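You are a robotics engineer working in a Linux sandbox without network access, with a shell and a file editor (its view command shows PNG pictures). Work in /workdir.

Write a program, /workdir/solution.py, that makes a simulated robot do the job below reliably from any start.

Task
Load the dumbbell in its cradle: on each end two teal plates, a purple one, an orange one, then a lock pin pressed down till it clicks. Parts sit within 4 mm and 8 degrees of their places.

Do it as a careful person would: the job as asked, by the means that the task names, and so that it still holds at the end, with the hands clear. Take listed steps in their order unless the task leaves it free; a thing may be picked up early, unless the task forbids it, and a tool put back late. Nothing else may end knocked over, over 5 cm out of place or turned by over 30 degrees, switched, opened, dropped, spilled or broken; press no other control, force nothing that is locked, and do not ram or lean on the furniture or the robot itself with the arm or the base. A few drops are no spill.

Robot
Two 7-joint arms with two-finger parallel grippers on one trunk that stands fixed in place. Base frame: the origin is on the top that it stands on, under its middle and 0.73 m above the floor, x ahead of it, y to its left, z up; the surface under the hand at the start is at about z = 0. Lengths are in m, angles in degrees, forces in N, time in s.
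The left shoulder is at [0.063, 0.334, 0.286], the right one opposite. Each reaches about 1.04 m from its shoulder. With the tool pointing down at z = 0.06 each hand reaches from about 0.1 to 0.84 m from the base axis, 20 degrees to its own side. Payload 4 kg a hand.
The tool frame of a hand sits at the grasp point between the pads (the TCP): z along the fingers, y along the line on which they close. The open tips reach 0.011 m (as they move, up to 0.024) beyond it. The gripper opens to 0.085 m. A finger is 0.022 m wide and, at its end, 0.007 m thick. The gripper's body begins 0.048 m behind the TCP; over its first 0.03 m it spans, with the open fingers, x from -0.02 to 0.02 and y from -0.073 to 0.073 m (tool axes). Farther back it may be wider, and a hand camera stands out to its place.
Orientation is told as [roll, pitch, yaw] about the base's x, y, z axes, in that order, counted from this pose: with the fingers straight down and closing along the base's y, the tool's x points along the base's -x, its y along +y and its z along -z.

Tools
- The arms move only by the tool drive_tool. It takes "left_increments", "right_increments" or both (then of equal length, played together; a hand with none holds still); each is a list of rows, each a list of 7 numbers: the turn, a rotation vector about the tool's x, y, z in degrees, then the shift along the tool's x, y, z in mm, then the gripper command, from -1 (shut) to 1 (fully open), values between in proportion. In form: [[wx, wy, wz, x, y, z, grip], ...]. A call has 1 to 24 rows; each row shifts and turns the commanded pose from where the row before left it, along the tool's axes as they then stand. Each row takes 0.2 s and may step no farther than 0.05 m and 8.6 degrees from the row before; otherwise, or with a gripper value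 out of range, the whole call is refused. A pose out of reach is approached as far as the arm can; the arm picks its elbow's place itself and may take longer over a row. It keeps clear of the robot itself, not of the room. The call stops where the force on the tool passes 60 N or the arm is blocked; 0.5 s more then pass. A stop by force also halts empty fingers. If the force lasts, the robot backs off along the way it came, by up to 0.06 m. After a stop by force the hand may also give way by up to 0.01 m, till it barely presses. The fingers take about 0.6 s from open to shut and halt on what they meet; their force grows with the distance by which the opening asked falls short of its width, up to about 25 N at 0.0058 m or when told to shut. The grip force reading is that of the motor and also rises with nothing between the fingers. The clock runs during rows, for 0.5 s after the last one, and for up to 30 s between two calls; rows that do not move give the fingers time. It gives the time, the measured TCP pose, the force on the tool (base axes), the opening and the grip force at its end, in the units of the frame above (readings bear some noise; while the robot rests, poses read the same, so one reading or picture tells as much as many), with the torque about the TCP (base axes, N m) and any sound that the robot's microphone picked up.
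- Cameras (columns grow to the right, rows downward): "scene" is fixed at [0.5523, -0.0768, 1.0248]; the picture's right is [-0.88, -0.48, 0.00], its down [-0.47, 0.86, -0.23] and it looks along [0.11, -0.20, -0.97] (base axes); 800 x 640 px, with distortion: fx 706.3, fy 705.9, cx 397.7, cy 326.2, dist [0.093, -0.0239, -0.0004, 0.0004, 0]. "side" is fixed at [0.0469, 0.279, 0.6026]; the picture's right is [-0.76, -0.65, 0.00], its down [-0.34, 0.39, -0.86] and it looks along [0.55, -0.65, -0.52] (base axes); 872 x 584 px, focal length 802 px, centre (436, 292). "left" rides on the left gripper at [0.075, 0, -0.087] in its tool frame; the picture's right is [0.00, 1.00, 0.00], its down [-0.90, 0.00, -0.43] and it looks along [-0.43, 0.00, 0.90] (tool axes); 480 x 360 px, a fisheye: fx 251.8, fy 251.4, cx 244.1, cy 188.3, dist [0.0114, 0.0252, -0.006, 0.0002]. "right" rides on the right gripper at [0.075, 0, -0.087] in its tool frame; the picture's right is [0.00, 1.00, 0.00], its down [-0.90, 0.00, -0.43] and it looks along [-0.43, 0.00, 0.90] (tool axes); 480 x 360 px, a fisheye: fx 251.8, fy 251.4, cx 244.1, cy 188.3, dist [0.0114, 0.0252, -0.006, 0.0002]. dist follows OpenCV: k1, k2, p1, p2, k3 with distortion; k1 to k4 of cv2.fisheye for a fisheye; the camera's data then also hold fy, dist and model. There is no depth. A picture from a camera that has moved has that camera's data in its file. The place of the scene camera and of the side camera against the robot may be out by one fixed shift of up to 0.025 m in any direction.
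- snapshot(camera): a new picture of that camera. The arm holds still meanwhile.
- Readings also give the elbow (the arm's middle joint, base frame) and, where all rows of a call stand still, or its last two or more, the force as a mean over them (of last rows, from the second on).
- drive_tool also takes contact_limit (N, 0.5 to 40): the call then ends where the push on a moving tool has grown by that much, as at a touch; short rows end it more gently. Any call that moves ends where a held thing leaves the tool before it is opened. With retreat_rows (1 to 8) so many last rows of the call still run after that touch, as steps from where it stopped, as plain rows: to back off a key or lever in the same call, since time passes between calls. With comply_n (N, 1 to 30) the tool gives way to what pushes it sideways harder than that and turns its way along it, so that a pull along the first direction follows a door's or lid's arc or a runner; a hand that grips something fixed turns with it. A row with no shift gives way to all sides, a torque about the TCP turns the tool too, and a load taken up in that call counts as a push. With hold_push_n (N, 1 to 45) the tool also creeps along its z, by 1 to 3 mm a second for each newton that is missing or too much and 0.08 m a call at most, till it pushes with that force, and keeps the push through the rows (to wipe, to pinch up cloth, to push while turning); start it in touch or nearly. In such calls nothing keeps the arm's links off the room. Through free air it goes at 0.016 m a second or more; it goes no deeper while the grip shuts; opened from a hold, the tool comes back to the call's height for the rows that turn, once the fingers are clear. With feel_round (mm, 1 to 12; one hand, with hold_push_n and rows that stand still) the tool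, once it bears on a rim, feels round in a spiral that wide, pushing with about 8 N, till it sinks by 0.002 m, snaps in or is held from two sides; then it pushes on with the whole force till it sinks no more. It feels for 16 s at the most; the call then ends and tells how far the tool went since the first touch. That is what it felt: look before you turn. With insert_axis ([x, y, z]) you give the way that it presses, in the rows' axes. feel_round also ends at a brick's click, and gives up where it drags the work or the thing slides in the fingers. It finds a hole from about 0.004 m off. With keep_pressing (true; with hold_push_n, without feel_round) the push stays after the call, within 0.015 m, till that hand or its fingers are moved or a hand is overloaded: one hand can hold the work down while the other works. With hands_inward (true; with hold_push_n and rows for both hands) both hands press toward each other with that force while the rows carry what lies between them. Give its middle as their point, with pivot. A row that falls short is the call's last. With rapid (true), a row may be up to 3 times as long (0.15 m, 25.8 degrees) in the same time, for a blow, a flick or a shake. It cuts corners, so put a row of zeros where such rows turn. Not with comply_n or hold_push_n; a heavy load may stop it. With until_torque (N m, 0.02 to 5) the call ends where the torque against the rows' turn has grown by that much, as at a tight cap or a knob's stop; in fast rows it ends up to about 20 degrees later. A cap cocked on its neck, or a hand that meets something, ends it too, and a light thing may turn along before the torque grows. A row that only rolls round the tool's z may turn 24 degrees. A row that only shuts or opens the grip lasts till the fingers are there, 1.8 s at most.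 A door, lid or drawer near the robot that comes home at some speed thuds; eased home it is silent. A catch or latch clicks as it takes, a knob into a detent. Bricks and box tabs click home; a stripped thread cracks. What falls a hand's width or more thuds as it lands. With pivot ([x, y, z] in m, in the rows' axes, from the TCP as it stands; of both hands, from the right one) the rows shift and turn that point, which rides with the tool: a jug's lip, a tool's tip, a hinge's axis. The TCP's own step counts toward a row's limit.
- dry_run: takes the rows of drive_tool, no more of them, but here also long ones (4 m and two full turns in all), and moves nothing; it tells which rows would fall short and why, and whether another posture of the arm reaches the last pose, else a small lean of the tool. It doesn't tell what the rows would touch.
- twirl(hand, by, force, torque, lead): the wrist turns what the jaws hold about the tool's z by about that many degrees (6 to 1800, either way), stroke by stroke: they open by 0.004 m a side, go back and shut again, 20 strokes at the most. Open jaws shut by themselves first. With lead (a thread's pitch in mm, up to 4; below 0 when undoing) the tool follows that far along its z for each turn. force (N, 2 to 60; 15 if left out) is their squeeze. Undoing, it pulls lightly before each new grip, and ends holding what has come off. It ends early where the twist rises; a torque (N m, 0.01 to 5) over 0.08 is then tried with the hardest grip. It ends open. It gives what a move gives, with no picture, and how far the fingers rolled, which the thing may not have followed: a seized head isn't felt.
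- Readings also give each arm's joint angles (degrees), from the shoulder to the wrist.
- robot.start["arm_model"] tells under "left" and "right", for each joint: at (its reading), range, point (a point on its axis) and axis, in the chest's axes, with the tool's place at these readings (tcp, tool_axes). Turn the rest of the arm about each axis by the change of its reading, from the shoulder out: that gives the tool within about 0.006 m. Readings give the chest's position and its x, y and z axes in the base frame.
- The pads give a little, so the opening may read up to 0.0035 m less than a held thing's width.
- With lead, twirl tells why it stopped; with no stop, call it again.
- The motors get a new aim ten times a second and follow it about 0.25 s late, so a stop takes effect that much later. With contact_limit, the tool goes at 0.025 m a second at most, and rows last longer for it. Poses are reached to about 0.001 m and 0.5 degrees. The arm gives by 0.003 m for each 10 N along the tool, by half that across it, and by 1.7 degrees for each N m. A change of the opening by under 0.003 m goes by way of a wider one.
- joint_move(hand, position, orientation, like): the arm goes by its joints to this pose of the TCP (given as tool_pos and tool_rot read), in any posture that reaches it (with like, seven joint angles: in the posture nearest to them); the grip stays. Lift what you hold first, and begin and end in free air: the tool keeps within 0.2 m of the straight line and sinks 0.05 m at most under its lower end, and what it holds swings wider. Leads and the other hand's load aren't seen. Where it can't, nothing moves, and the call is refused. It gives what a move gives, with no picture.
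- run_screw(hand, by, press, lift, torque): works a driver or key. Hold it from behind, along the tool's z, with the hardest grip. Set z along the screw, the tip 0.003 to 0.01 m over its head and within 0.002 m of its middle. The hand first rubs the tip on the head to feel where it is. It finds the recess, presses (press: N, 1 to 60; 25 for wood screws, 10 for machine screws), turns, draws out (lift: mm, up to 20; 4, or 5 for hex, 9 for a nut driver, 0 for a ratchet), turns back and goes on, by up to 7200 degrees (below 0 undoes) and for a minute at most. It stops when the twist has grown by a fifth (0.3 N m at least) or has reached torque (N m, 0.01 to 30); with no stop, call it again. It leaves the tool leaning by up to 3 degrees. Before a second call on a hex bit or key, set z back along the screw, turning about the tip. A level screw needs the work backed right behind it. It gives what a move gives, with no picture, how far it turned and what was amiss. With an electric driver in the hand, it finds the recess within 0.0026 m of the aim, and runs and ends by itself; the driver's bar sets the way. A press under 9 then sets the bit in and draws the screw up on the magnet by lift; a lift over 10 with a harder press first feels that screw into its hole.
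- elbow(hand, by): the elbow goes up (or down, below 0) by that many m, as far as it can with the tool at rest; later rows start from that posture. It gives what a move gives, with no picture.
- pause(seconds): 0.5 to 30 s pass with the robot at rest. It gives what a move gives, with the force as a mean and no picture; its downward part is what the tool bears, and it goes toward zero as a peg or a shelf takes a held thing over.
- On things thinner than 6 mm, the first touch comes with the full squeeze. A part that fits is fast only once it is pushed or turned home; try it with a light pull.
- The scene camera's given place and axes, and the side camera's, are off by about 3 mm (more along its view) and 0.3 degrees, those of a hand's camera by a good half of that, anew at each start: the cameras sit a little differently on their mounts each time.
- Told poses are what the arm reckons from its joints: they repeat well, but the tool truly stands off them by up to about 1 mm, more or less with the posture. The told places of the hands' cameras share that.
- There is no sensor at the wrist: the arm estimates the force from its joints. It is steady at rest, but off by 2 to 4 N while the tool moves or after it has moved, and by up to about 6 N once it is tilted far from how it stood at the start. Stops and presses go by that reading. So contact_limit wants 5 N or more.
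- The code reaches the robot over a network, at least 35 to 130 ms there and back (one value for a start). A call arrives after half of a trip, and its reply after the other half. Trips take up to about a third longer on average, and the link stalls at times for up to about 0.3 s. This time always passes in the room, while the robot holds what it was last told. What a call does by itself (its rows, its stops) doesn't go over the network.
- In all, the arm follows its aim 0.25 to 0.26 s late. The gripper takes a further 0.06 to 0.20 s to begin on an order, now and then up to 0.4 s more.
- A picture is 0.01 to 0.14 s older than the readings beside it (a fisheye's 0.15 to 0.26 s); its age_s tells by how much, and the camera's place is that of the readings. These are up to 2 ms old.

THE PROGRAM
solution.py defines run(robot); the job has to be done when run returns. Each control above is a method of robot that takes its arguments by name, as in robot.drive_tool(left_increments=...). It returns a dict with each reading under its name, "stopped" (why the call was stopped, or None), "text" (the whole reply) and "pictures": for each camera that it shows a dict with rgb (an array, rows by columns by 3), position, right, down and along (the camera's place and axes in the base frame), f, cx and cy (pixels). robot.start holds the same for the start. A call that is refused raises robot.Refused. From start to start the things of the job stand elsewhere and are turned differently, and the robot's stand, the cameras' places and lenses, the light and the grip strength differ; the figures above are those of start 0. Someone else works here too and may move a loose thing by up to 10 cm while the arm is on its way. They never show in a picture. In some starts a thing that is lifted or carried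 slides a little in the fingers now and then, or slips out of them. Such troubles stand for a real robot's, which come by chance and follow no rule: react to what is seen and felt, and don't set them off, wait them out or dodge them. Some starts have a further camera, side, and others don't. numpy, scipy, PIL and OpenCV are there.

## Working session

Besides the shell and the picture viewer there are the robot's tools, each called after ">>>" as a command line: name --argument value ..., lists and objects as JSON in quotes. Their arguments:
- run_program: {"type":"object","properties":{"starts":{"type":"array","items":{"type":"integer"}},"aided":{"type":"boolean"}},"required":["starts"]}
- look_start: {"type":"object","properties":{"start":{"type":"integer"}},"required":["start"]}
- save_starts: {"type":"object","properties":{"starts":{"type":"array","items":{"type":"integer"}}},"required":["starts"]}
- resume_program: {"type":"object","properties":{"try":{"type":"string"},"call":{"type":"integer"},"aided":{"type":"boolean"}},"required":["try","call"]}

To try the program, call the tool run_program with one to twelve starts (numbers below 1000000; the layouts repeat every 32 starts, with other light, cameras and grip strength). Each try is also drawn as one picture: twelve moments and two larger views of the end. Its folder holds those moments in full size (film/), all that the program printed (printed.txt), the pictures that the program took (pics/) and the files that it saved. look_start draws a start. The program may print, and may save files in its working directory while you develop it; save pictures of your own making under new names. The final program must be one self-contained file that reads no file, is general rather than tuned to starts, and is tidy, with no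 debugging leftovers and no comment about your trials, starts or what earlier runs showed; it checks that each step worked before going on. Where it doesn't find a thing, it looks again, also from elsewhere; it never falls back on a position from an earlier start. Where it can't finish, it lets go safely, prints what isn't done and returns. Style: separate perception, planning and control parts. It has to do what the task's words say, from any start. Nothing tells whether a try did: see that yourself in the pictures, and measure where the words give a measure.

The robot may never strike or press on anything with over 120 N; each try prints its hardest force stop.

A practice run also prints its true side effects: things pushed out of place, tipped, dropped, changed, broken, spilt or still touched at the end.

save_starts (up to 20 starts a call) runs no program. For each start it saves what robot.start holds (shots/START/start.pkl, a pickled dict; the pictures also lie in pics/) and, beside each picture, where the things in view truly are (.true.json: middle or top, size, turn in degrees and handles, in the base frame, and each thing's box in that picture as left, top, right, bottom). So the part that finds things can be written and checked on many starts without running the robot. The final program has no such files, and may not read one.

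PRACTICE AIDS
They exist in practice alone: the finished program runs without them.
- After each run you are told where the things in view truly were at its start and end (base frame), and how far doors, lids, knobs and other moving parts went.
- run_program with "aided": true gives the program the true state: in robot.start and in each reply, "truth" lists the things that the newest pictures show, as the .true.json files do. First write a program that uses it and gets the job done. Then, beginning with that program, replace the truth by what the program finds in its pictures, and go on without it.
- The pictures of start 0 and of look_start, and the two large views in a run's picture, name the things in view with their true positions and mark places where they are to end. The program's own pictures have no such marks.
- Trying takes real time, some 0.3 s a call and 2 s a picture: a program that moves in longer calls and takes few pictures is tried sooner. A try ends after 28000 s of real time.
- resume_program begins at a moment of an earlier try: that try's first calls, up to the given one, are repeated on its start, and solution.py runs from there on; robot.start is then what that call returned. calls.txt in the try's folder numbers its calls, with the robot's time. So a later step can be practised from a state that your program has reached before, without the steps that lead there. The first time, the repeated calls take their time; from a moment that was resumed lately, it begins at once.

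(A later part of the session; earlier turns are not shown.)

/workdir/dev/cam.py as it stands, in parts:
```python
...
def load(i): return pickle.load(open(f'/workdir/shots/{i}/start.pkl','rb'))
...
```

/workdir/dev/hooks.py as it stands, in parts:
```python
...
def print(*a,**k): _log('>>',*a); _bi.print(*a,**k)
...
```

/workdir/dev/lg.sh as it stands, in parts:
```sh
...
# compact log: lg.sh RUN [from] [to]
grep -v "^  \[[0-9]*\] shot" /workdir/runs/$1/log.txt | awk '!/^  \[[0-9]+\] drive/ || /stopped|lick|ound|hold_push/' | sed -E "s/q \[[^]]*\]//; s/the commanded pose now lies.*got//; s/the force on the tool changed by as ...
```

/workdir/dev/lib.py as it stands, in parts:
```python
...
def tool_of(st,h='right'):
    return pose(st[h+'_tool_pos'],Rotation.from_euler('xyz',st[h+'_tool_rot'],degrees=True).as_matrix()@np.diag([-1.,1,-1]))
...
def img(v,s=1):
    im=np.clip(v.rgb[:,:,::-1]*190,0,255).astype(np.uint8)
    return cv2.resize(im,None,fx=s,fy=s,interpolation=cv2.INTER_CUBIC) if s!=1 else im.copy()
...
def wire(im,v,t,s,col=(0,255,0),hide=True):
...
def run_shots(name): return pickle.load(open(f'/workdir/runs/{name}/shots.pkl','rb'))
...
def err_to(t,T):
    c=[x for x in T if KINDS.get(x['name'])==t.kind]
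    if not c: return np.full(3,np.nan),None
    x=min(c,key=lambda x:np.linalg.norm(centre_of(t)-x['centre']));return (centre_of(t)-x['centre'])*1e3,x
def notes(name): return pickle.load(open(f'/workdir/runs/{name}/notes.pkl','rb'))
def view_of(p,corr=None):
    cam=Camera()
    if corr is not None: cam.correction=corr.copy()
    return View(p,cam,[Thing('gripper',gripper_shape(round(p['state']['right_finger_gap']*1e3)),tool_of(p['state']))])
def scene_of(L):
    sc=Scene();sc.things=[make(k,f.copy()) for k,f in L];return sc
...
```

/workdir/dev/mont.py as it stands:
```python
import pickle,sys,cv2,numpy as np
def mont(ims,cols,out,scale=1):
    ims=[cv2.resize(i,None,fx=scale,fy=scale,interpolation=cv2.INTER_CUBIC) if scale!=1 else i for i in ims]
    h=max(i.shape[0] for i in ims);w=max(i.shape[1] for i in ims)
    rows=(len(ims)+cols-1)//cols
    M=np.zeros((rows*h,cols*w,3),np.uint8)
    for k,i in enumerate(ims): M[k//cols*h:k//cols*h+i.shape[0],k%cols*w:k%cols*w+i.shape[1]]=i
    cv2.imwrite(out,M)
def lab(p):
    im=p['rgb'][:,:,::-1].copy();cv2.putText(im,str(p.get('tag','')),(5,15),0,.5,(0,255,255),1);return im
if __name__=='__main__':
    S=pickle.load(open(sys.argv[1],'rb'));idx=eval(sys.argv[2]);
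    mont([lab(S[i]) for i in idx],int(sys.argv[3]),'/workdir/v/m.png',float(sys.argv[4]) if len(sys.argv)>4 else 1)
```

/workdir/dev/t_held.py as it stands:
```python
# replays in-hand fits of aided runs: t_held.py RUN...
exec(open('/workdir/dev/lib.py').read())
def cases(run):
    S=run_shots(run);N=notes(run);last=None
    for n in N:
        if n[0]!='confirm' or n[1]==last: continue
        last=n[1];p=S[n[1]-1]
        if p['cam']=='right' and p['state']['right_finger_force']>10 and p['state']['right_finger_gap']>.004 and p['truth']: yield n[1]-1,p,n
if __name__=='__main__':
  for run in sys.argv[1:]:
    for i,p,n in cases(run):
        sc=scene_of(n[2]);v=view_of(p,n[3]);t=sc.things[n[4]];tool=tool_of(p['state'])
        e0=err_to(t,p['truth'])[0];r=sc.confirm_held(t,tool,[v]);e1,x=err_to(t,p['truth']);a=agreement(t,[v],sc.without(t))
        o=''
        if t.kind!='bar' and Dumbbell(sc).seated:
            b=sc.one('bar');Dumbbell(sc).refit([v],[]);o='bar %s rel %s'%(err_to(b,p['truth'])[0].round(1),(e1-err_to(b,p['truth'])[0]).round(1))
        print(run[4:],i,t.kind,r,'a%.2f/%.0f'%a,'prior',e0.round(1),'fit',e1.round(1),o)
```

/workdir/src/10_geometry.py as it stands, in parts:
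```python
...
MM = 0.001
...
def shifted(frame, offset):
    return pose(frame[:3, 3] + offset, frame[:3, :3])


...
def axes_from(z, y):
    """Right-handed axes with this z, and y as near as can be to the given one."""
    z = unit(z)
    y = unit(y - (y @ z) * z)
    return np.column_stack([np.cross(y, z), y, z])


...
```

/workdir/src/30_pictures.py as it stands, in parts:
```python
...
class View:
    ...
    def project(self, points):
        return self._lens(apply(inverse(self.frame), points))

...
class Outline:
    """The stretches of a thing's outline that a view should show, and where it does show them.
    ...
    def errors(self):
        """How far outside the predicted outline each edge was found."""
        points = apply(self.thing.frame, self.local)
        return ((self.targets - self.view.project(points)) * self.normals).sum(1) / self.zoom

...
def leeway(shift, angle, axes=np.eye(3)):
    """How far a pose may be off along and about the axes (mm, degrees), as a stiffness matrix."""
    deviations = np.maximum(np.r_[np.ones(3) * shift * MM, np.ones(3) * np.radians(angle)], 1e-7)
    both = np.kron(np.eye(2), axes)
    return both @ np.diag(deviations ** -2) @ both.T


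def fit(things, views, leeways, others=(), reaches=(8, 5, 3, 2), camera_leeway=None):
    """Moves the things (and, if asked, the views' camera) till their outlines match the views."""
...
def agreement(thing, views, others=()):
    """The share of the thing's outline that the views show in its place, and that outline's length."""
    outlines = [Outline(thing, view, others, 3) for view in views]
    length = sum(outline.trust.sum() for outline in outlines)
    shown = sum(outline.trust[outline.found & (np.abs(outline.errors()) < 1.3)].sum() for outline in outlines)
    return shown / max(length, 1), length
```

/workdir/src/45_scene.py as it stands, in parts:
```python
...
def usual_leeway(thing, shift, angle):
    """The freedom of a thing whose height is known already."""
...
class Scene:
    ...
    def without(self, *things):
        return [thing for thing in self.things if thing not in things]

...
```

```bash
cd /workdir && export OMP_NUM_THREADS=1 OPENBLAS_NUM_THREADS=1; python3 dev/t_held.py 012_start22 012_start11 012_start0 011_start22 011_start11 2>&1 | grep pin
```

```text
start22 50 pin True a1.00/36 prior [-0.8  0.9 -0.5] fit [-2.6  0.3 -2.7] bar [-0.2 -0.7  0. ] rel [-2.3  1.1 -2.7]
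start22 51 pin True a0.99/38 prior [-2.7  0.5 -3. ] fit [-3.3  0.1 -3.1] bar [-0.2 -0.7  0. ] rel [-3.1  0.8 -3.1]
start11 8 pin True a0.91/35 prior [-0.3 -0.4  0.3] fit [-0.8 -1.2 -1.3] 
start11 49 pin True a0.97/31 prior [-0.1 -0.6 -0.4] fit [-1.8 -0.9 -2.1] bar [ 0.  -0.7  0. ] rel [-1.8 -0.2 -2.1]
start11 53 pin True a0.96/32 prior [ 0.5 -0.3 -1. ] fit [-1.2 -0.7 -1.2] bar [-0.1 -0.7  0. ] rel [-1.2  0.  -1.2]
start11 54 pin True a1.00/40 prior [-1.7 -1.1 -1.4] fit [-2.2 -1.6 -2.1] bar [-0.1 -0.7  0. ] rel [-2.1 -0.9 -2.1]
start0 8 pin True a0.83/49 prior [ 1.  -0.3  0.1] fit [ 0.6 -1.1  0.6] 
start0 11 pin True a0.67/40 prior [-0.1  0.3 -1.4] fit [ 0.6  1.5 -1.7] 
start0 52 pin True a0.55/38 prior [ 0.2 -1.3 -0.2] fit [ 0.2 -1.2  0.8] bar [-0.3 -0.3  0. ] rel [ 0.6 -0.8  0.8]
start0 55 pin True a0.98/27 prior [ 0.7 -0.3  0. ] fit [-0.6 -0.4 -1.2] bar [ 0.1 -0.3 -0. ] rel [-0.7 -0.1 -1.2]
start0 59 pin True a0.64/33 prior [0.  1.  0.9] fit [-0.1  0.9 -1.3] bar [ 0.2 -0.3 -0. ] rel [-0.2  1.2 -1.3]
start0 62 pin True a0.97/32 prior [ 0.6 -0.3  0.3] fit [-1.4 -0.3 -2.2] bar [ 0.3 -0.3 -0. ] rel [-1.6  0.  -2.2]
start0 63 pin True a0.97/26 prior [-1.  -0.4 -2. ] fit [-1.6 -0.5 -2.4] bar [ 0.  -0.4 -0. ] rel [-1.6 -0.  -2.4]
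start11 8 pin True a0.80/35 prior [ 0.5 -0.4 -0.9] fit [-0.3 -1.3 -1.9] 
```

```bash
cd /workdir && export OMP_NUM_THREADS=1 OPENBLAS_NUM_THREADS=1; cat > dev/v9.py <<'E'
# v9.py run:shot ... zoomed in-hand pin, raw and with the TRUE pin drawn
import sys;A=sys.argv[1:];sys.argv=sys.argv[:1]
exec(open('/workdir/dev/t_held.py').read())
ims=[]
for a in A:
    run,i=a.split(':')
    for j,p,n in cases(run):
        if j!=int(i): continue
        sc=scene_of(n[2]);v=view_of(p,n[3]);t=sc.things[n[4]]
        e,x=err_to(t,p['truth']);print(x)
        t.frame=shifted(t.frame,-e*MM)
        s=8;raw=img(v,s);raw=(255*(raw/255.)**.7).astype(np.uint8);im=raw.copy();wire(im,v,t,s,hide=False);c=v.project(t.position)
        x0=int((c[0]-40)*s);y0=int((c[1]-65)*s)
        ims.append(np.vstack([raw[y0:y0+100*s,x0:x0+80*s]]));ims.append(im[y0:y0+100*s,x0:x0+80*s])
cv2.imwrite('/workdir/v/a.png',np.hstack(ims))
E
python3 dev/v9.py 012_start22:50 
```

```text
{'name': 'lock pin', 'centre': [0.646, -0.417, 0.111], 'size': [0.018, 0.018, 0.042], 'yaw': 84.0, 'tilt': 1, 'foot_top_z': [0.09, 0.132]}
```

View /workdir/v/a.png

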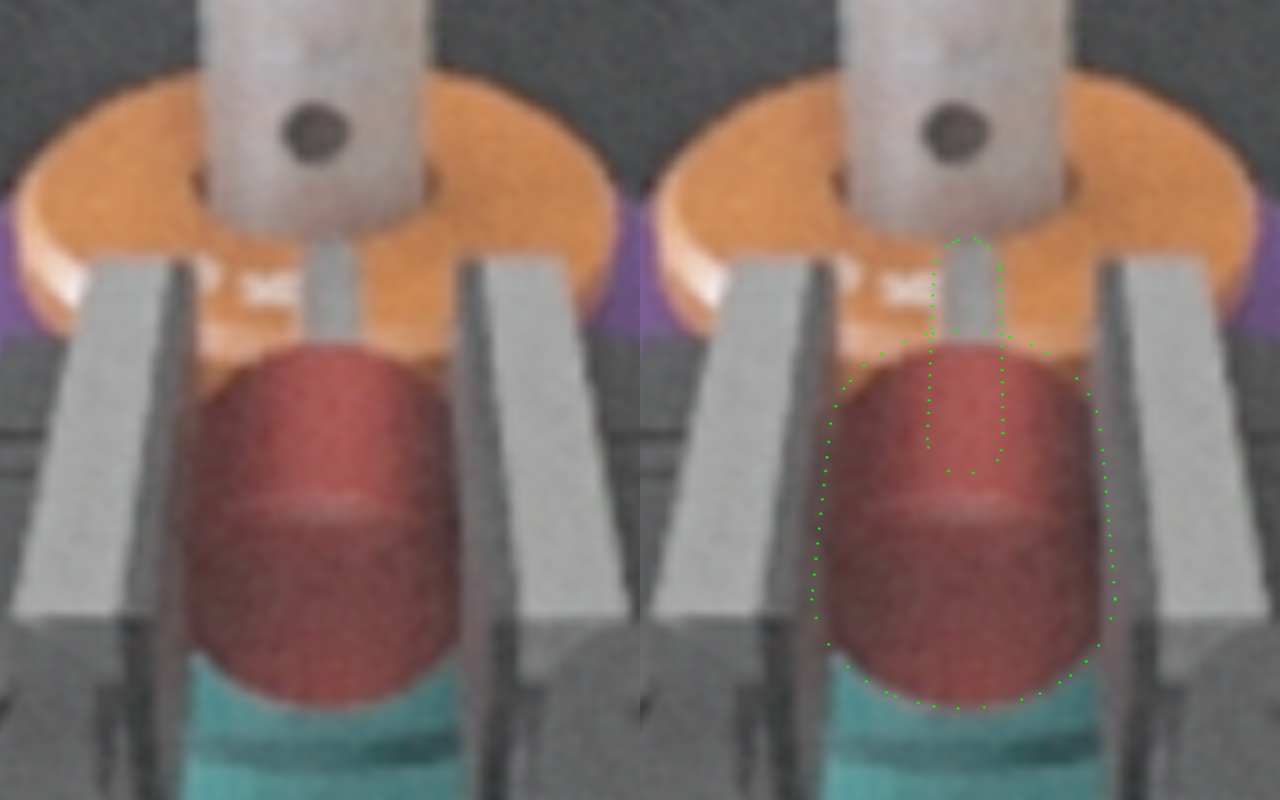

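```bash
cd /workdir
grep -n -E "left the tool|heard|Setback" runs/01*/log.txt | sed -E "s/q \[[^]]*\]//; s/, /,/g" | cut -c1-260; n=$(grep -n "left the tool" runs/012_start22/log.txt | head -1 | cut -d: -f1); sed -n "$((n-14)),$((n+4))p" runs/012_start22/log.txt | sed -E "s/q \[[^]]*\]//; s/the commanded pose now lies.*got//; s/the force on the tool changed by as much as was asked/CONTACT/; s/\(right hand\)//; s/, /,/g" | cut -c1-230; grep -n -E "SURVEY|STEP" runs/012_start22/log.txt | cut -c1-520
```

```text
runs/011_start11/log.txt:195:>> Setback: the teal plate is not where it should be.
runs/011_start11/log.txt:342:>> Setback: the teal plate is not where it should be.
runs/011_start11/log.txt:510:>> Setback: the teal plate is not where it should be.
runs/011_start11/log.txt:578:>> Setback: the teal plate is not where it should be.
runs/011_start11/log.txt:645:>> Setback: the teal plate is not where it should be.
runs/011_start11/log.txt:714:>> Setback: the teal plate is not where it should be.
runs/011_start11/log.txt:828:>> Setback: not found: teal.
runs/011_start11/log.txt:933:>> Setback: not found: teal.
runs/011_start11/log.txt:1032:>> Setback: not found: teal.
runs/011_start11/log.txt:1138:>> Setback: not found: teal.
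runs/011_start11/log.txt:1247:>> Setback: not found: teal,purple.
runs/011_start11/log.txt:1347:>> Setback: not found: teal.
runs/011_start22/log.txt:76:>> Setback: the bar is not where it should be.
runs/011_start22/log.txt:137:>> Setback: the bar is not where it should be.
runs/011_start22/log.txt:230:>> Setback: the bar is not where it should be.
runs/011_start22/log.txt:290:>> Setback: the bar is not where it should be.
runs/011_start22/log.txt:351:>> Setback: the bar is not where it should be.
runs/011_start22/log.txt:413:>> Setback: the bar is not where it should be.
runs/011_start22/log.txt:473:>> Setback: the bar is not where it should be.
runs/011_start22/log.txt:535:>> Setback: the bar is not where it should be.
runs/011_start22/log.txt:596:>> Setback: the bar is not where it should be.
runs/011_start22/log.txt:795:>> Setback: the teal plate is not where it should be.
runs/011_start22/log.txt:911:>> Setback: not found: teal.
runs/011_start22/log.txt:949:>> Setback: no way was found to go on.
runs/012_start0/log.txt:455:  [307] drive 9 {'contact_limit': 35} t 515.4 [432.4,-416.1,108.9] [0.0,0.2,-179.9] F [-6.1,2.4,26.0] gap 0.0 14.7  heard: snap {'heard': 'snap'}
runs/012_start0/log.txt:566:  [381] drive 9 {'contact_limit': 35} t 641.2 [651.9,-416.5,109.1] [-0.1,-0.1,179.6] F [-3.7,0.1,18.8] gap 0.0 15.0  heard: snap {'heard': 'snap'}
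runs/012_start11/log.txt:411:  [275] drive 9 {'contact_limit': 35} t 474.1 [702.9,-465.9,108.9] [-0.2,-0.3,-179.9] F [-5.8,0.6,15.6] gap 0.0 17.1  heard: snap {'heard': 'snap'}
runs/012_start11/log.txt:455:  [303] drive 9 {'contact_limit': 35} t 523.0 [482.1,-466.3,108.5] [0.3,0.5,179.8] F [-6.3,1.7,23.2] gap 0.0 16.7  heard: snap {'heard': 'snap'}
runs/012_start22/log.txt:308:  [209] drive 7  t 365.6 [400.5,-412.5,154.9] [-0.2,-0.5,-89.8] F [1.4,0.0,1.2] gap 0.0 21.0  stopped in row 7 (right hand): the held thing left the tool; the commanded pose is now the measured one 
runs/012_start22/log.txt:309:>> Setback: the right arm was stopped: stopped in row 7 (right hand): the held thing left the tool; the commanded pose is now the measured one.
runs/012_start22/log.txt:410:>> Setback: the pin is not where it should be.
runs/012_start22/log.txt:504:>> Setback: not found: pin.
runs/012_start22/log.txt:597:>> Setback: not found: pin.
  [200] shot 37 right
    confirm bar True a0.80/54 moved [-0.7,-0.2,0.0] 0.0deg err [-0.2,-0.6,0.0] tilt 0
    confirm orange True a1.00/35 moved [0.7,0.0,0.0] 0.1deg err [0.4,-0.5,0.0] tilt 90
STEP Transfer orange [255.0,-224.9,37.6] -> bar y275 l30|y270 l0 short 20 cost 0.0 cpu 25
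  [201] drive 1  t 351.2 [650.1,-415.7,149.9] [-0.2,0.0,180.0] F [0.5,-0.5,-0.6] gap 28.1 0.1  
  [202] drive 16  t 355.0 [248.7,-171.6,150.2] [0.2,-30.2,-84.5] F [0.6,-0.2,0.9] gap 22.7 0.0  
  [203] drive 4  t 356.3 [248.8,-171.8,132.3] [0.4,-30.1,-84.6] F [0.2,0.3,-0.8] gap 22.7 0.1  
  [204] shot 38 right
    confirm orange True a0.84/70 moved [0.0,-1.5,0.0] 0.9deg err [0.1,-1.4,-0.3] tilt 90
  [205] drive 15 {'contact_limit': 10} t 360.0 [253.6,-207.2,70.8] [0.0,-30.0,-84.8] F [0.4,0.6,0.1] gap 22.7 0.0  
    feel short -0.7
  [206] drive 1  t 361.1 [253.4,-207.2,71.0] [-0.3,-29.9,-85.0] F [1.5,1.3,1.1] gap 7.9 25.8  
  [207] drive 3  t 362.3 [253.5,-207.4,101.1] [-0.3,-29.8,-85.0] F [1.1,1.0,-0.8] gap 7.9 26.0  
  [208] drive 2  t 363.2 [253.2,-207.7,155.0] [-0.3,-29.8,-85.0] F [0.9,0.4,-1.6] gap 7.9 25.3  
  [209] drive 7  t 365.6 [400.5,-412.5,154.9] [-0.2,-0.5,-89.8] F [1.4,0.0,1.2] gap 0.0 21.0  stopped in row 7 : the held thing left the tool; the commanded pose is now the measured one 
>> Setback: the right arm was stopped: stopped in row 7 : the held thing left the tool; the commanded pose is now the measured one.
  [210] drive 1  t 366.8 [400.7,-412.1,155.0] [-0.2,-0.5,-89.8] F [1.0,-0.3,1.9] gap 7.9 0.2  
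  [211] drive 7  t 368.7 [400.9,-411.1,215.2] [-0.2,-0.5,-89.8] F [1.5,0.1,-0.5] gap 7.9 0.0  
  [212] drive 20  t 373.4 [452.9,-394.2,215.1] [0.1,3.7,114.9] F [0.2,-0.4,-0.2] gap 85.3 0.0  
25:SURVEY missing [] cradle [540, -415, 0]  | rack [344, -218, 0]  | rack [719, -220, 0]  | teal [300, -221, 55]  | teal [674, -220, 54]  | teal [389, -213, 55]  | teal [809, -221, 54]  | purple [344, -217, 45]  | purple [719, -220, 45]  | orange [255, -225, 38]  | orange [764, -220, 38]  | bar [581, -309, 32] ax[-1.0, 0.05, 0.0] | rest [582, -309, 0]  | pin [391, -324, 34] ax[-0.02, 0.0, -1.0] | pin [749, -284, 34] ax[0.0, -0.03, -1.0] cpu 18
28:STEP Transfer bar [581.4, -309.4, 32.1] -> cradle y177 l0|y180 l0 short 0 cost 0.0 cpu 19
58:STEP Transfer teal [673.9, -219.9, 54.1] -> bar y269 l0|y270 l0 short 19 cost 0.0 cpu 19
82:STEP Transfer teal [389.4, -213.1, 54.7] -> bar y275 l0|y270 l0 short 19 cost 0.0 cpu 20
105:STEP Stroke teal [461.5, -415.3, 58.0]  cpu 21
117:STEP Transfer teal [300.0, -221.1, 54.5] -> bar y275 l20|y270 l0 short 20 cost 0.0 cpu 21
141:STEP Stroke teal [632.8, -415.5, 58.0]  cpu 21
153:STEP Transfer teal [808.9, -221.3, 54.3] -> bar y270 l20|y270 l0 short 21 cost 2.5 cpu 22
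177:STEP Stroke teal [449.0, -415.5, 58.0]  cpu 22
189:STEP Transfer purple [718.8, -220.3, 44.6] -> bar y269 l1|y270 l0 short 21 cost 0.0 cpu 23
213:STEP Stroke purple [644.8, -415.3, 58.0]  cpu 23
225:STEP Transfer purple [344.3, -217.1, 44.7] -> bar y275 l10|y270 l0 short 21 cost 0.0 cpu 23
249:STEP Stroke purple [438.5, -415.6, 58.0]  cpu 24
261:STEP Transfer orange [764.0, -220.4, 37.6] -> bar y269 l10|y270 l0 short 21 cost 0.0 cpu 24
285:STEP Stroke orange [652.7, -415.3, 58.0]  cpu 25
297:STEP Transfer orange [255.0, -224.9, 37.6] -> bar y275 l30|y270 l0 short 20 cost 0.0 cpu 25
342:SURVEY missing [] cradle [540, -415, 0]  | rack [344, -218, 0]  | rack [720, -221, 0]  | teal [612, -415, 58]  | teal [600, -415, 58]  | teal [480, -415, 58]  | teal [468, -415, 58]  | purple [457, -415, 58]  | purple [623, -415, 58]  | orange [632, -415, 58]  | bar [540, -415, 59] ax[-1.0, -0.0, 0.0] | rest [581, -311, 0]  | pin [391, -324, 34] ax[-0.02, -0.0, -1.0] | pin [749, -285, 34] ax[0.0, -0.02, -1.0] | orange [329, -385, 28]  cpu 30
343:STEP Transfer orange [328.8, -385.3, 28.4] -> bar y93 l10|y270 l2 short 21 cost 0.0 cpu 30
367:STEP Stroke orange [430.1, -415.4, 58.0]  cpu 31
379:STEP Transfer pin [391.0, -323.6, 33.8] -> bar y240 l1|y180 l0 short 0 cost 0.0 cpu 31
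443:SURVEY missing ['pin'] cradle [540, -415, 0]  | rack [344, -217, 0]  | rack [720, -221, 0]  | teal [612, -415, 58]  | teal [599, -415, 58]  | teal [479, -415, 58]  | teal [468, -415, 58]  | purple [457, -415, 58]  | purple [622, -415, 58]  | orange [630, -415, 58]  | bar [540, -415, 59] ax[-1.0, -0.0, 0.0] | rest [581, -310, 0]  | pin [749, -284, 34] ax[0.0, -0.02, -1.0] | orange [449, -415, 58]  cpu 35
473:SURVEY missing ['pin'] cradle [540, -415, 0]  | rack [344, -218, 0]  | rack [720, -221, 0]  | teal [612, -415, 58]  | teal [599, -415, 58]  | teal [479, -415, 58]  | teal [468, -415, 58]  | purple [457, -415, 58]  | purple [622, -415, 58]  | orange [631, -415, 58]  | bar [540, -415, 59] ax[-1.0, -0.0, 0.0] | rest [581, -311, 0]  | pin [749, -284, 34] ax[0.0, -0.02, -1.0] | orange [448, -415, 58]  cpu 38
503:SURVEY missing ['pin'] cradle [540, -415, 0]  | rack [344, -218, 0]  | rack [720, -221, 0]  | teal [612, -415, 58]  | teal [599, -415, 58]  | teal [480, -416, 58]  | teal [468, -416, 58]  | purple [457, -416, 58]  | purple [622, -415, 58]  | orange [631, -415, 58]  | bar [540, -416, 59] ax[-1.0, -0.0, 0.0] | rest [581, -311, 0]  | pin [749, -285, 34] ax[0.0, -0.02, -1.0] | orange [449, -416, 58]  cpu 41
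536:SURVEY missing ['pin'] cradle [540, -415, 0]  | rack [344, -218, 0]  | rack [720, -221, 0]  | teal [612, -415, 58]  | teal [599, -415, 58]  | teal [479, -415, 58]  | teal [468, -415, 58]  | purple [456, -415, 58]  | purple [622, -415, 58]  | orange [630, -415, 58]  | bar [539, -415, 59] ax[-1.0, -0.0, 0.0] | rest [581, -310, 0]  | pin [749, -284, 34] ax[0.0, -0.02, -1.0] | orange [448, -415, 58]  cpu 46
566:SURVEY missing ['pin'] cradle [540, -415, 0]  | rack [344, -218, 0]  | rack [720, -221, 0]  | teal [612, -415, 58]  | teal [599, -415, 58]  | teal [479, -415, 58]  | teal [468, -415, 58]  | purple [457, -415, 58]  | purple [622, -415, 58]  | orange [631, -415, 58]  | bar [540, -415, 59] ax[-1.0, -0.0, 0.0] | rest [581, -311, 0]  | pin [749, -284, 34] ax[0.0, -0.02, -1.0] | orange [448, -415, 58]  cpu 49
596:SURVEY missing ['pin'] cradle [540, -415, 0]  | rack [345, -218, 0]  | rack [720, -221, 0]  | teal [612, -415, 58]  | teal [600, -415, 58]  | teal [480, -416, 58]  | teal [468, -416, 58]  | purple [457, -416, 58]  | purple [622, -415, 58]  | orange [631, -415, 58]  | bar [540, -416, 59] ax[-1.0, -0.0, 0.0] | rest [581, -311, 0]  | pin [749, -285, 34] ax[0.0, -0.01, -1.0] | orange [449, -416, 58]  cpu 52
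```

View /workdir/v/lay0.png

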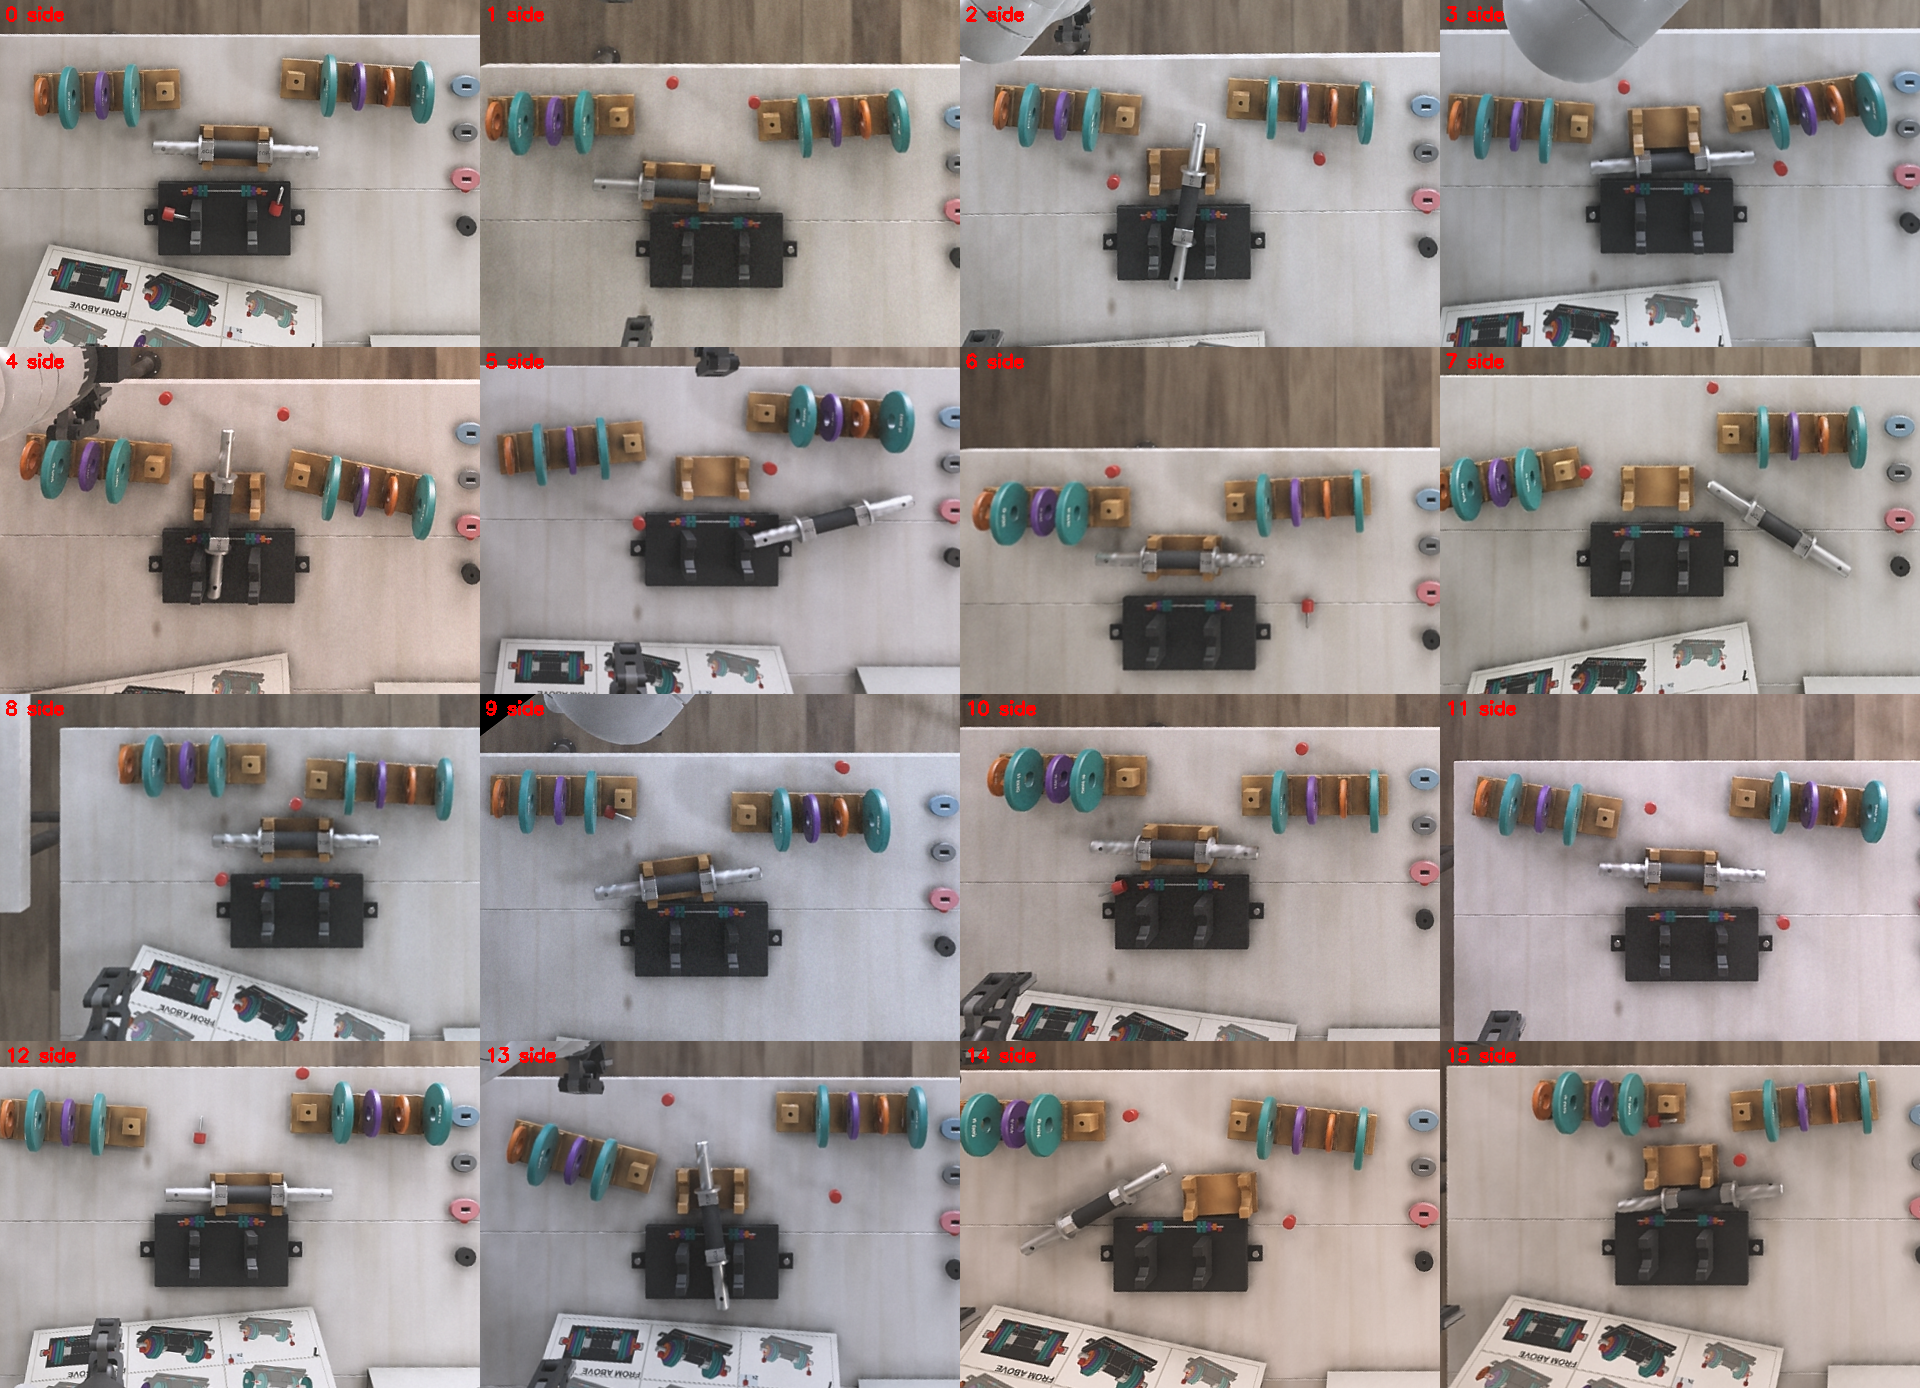

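```bash
cd /workdir && python3 -c "
import json
for s in (0,22):
    T=json.load(open(f'shots/{s}/pics/000_scene.true.json'))
    T=T if isinstance(T,list) else T.get('things',T)
    for x in T: print(s,{k:v for k,v in x.items() if k!='box'})
" | cut -c1-200 | head -18; ls dev
```

```text
0 {'name': 'dumbbell bar', 'centre': [0.557, -0.305, 0.032], 'size': [0.246, 0.04, 0.04], 'yaw': 178.0, 'tilt': 0, 'foot_top_z': [0.012, 0.052]}
0 {'name': 'large weight plate', 'centre': [0.317, -0.225, 0.054], 'size': [0.088, 0.088, 0.012], 'yaw': -88.0, 'tilt': 90, 'foot_top_z': [0.01, 0.098]}
0 {'name': 'large weight plate', 'centre': [0.407, -0.222, 0.054], 'size': [0.088, 0.088, 0.012], 'yaw': -88.0, 'tilt': 90, 'foot_top_z': [0.01, 0.098]}
0 {'name': 'medium weight plate', 'centre': [0.362, -0.224, 0.044], 'size': [0.069, 0.069, 0.01], 'yaw': -88.0, 'tilt': 90, 'foot_top_z': [0.01, 0.079]}
0 {'name': 'small weight plate', 'centre': [0.272, -0.227, 0.037], 'size': [0.055, 0.055, 0.008], 'yaw': -88.0, 'tilt': 90, 'foot_top_z': [0.01, 0.065]}
0 {'name': 'large weight plate', 'centre': [0.69, -0.207, 0.054], 'size': [0.088, 0.088, 0.012], 'yaw': -94.0, 'tilt': 90, 'foot_top_z': [0.01, 0.098]}
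0 {'name': 'large weight plate', 'centre': [0.825, -0.216, 0.054], 'size': [0.088, 0.088, 0.012], 'yaw': -94.0, 'tilt': 90, 'foot_top_z': [0.01, 0.098]}
0 {'name': 'medium weight plate', 'centre': [0.735, -0.21, 0.044], 'size': [0.069, 0.069, 0.01], 'yaw': -94.0, 'tilt': 90, 'foot_top_z': [0.01, 0.079]}
0 {'name': 'small weight plate', 'centre': [0.78, -0.213, 0.037], 'size': [0.055, 0.055, 0.008], 'yaw': -94.0, 'tilt': 90, 'foot_top_z': [0.01, 0.065]}
0 {'name': 'lock pin', 'centre': [0.47, -0.407, 0.021], 'size': [0.018, 0.018, 0.042], 'yaw': -102.0, 'tilt': 91, 'foot_top_z': [0.012, 0.031]}
0 {'name': 'lock pin', 'centre': [0.621, -0.384, 0.021], 'size': [0.018, 0.018, 0.042], 'yaw': -18.0, 'tilt': 91, 'foot_top_z': [0.012, 0.031]}
0 {'name': 'dumbbell leaflet', 'centre': [0.463, -0.589, 0.133], 'size': [0.42, 0.193, 0.265], 'yaw': 169.0, 'tilt': 0, 'foot_top_z': [0.0, 0.265]}
0 {'name': 'bar rest', 'centre': [0.557, -0.305, 0.019], 'size': [0.11, 0.06, 0.037], 'yaw': 178.0, 'tilt': 0, 'foot_top_z': [0.0, 0.037]}
0 {'name': 'plate rack', 'centre': [0.362, -0.224, 0.019], 'size': [0.22, 0.06, 0.038], 'yaw': -178.0, 'tilt': 0, 'foot_top_z': [0.0, 0.038]}
22 {'name': 'dumbbell bar', 'centre': [0.581, -0.309, 0.032], 'size': [0.246, 0.04, 0.04], 'yaw': 177.0, 'tilt': 0, 'foot_top_z': [0.012, 0.052]}
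22 {'name': 'large weight plate', 'centre': [0.299, -0.221, 0.054], 'size': [0.088, 0.088, 0.012], 'yaw': -85.0, 'tilt': 90, 'foot_top_z': [0.01, 0.098]}
22 {'name': 'large weight plate', 'centre': [0.389, -0.213, 0.054], 'size': [0.088, 0.088, 0.012], 'yaw': -85.0, 'tilt': 90, 'foot_top_z': [0.01, 0.098]}
22 {'name': 'medium weight plate', 'centre': [0.344, -0.217, 0.044], 'size': [0.069, 0.069, 0.01], 'yaw': -85.0, 'tilt': 90, 'foot_top_z': [0.01, 0.079]}
build.py
cam.py
e1.py
e2.py
e3.py
e4.py
e_lib.py
e_views.py
hooks.py
lg.sh
lib.py
mk_truth.py
mont.py
t_cal.py
t_held.py
t_hole.py
t_plan.py
t_search.py
t_shape.py
t_survey.py
t_v.py
tools_a.py
trace.py
v1.py
v2.py
v3.py
v4.py
v5.py
v6.py
v7.py
v8.py
v9.py
x_base.py
```

```bash
cd /workdir && export OMP_NUM_THREADS=1 OPENBLAS_NUM_THREADS=1; cat > dev/t_pin.py <<'E'
exec(open('/workdir/dev/lib.py').read())
# mean signed outline error (mm, + = real is larger) of pins by region, at close views with known height
rows={}
for run in ['012_start22','012_start11','012_start0']:
    S=run_shots(run);N=notes(run)
    for n in N:
        if n[0]!='confirm' or n[2][n[4]][0]!='pin': continue
        p=S[n[1]-1];sc=scene_of(n[2]);v=view_of(p,n[3]);t=sc.things[n[4]]
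        if np.linalg.norm(v.eye-t.position)>.22: continue
        held=p['state']['right_finger_force']>10 and p['state']['right_finger_gap']>.004
        if held: fit([t],[v],[leeway([.1,6,.5],[.5,.5,5],axes_from(tool_of(p['state'])[:3,1],Z))],sc.without(t))
        else: fit([t],[v],[usual_leeway(t,3,4)],sc.without(t))
        if agreement(t,[v],sc.without(t))[0]<.8: continue
        o=Outline(t,v,sc.without(t),3);e=o.errors()*o.zoom*np.linalg.norm(v.eye-t.position)/v.focal[0]*1e3
        x=o.local[:,0]*1e3
        for name,m in dict(top=x<-7.4,side=(x>=-7.4)&(x<7.4),low=(x>=7.4)&(o.materials=='red'),shaft=(o.materials=='steel')&(x<31),tip=(o.materials=='steel')&(x>=31)).items():
            m=m&o.found
            if m.any(): rows.setdefault((held,name),[]).append(np.median(e[m]))
for k,v in sorted(rows.items()): print(k,len(v),'%.2f +- %.2f'%(np.median(v),np.std(v)))
E
python3 dev/t_pin.py
```

```text
(False, 'low') 23 -0.25 +- 0.24
(False, 'shaft') 6 -0.43 +- 0.50
(False, 'side') 23 -0.15 +- 0.18
(False, 'tip') 8 -0.82 +- 0.87
(False, 'top') 6 -0.39 +- 0.47
(True, 'low') 10 -0.32 +- 0.16
(True, 'shaft') 9 -0.05 +- 0.80
(True, 'side') 10 -0.12 +- 0.05
(True, 'tip') 5 0.42 +- 0.44
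```

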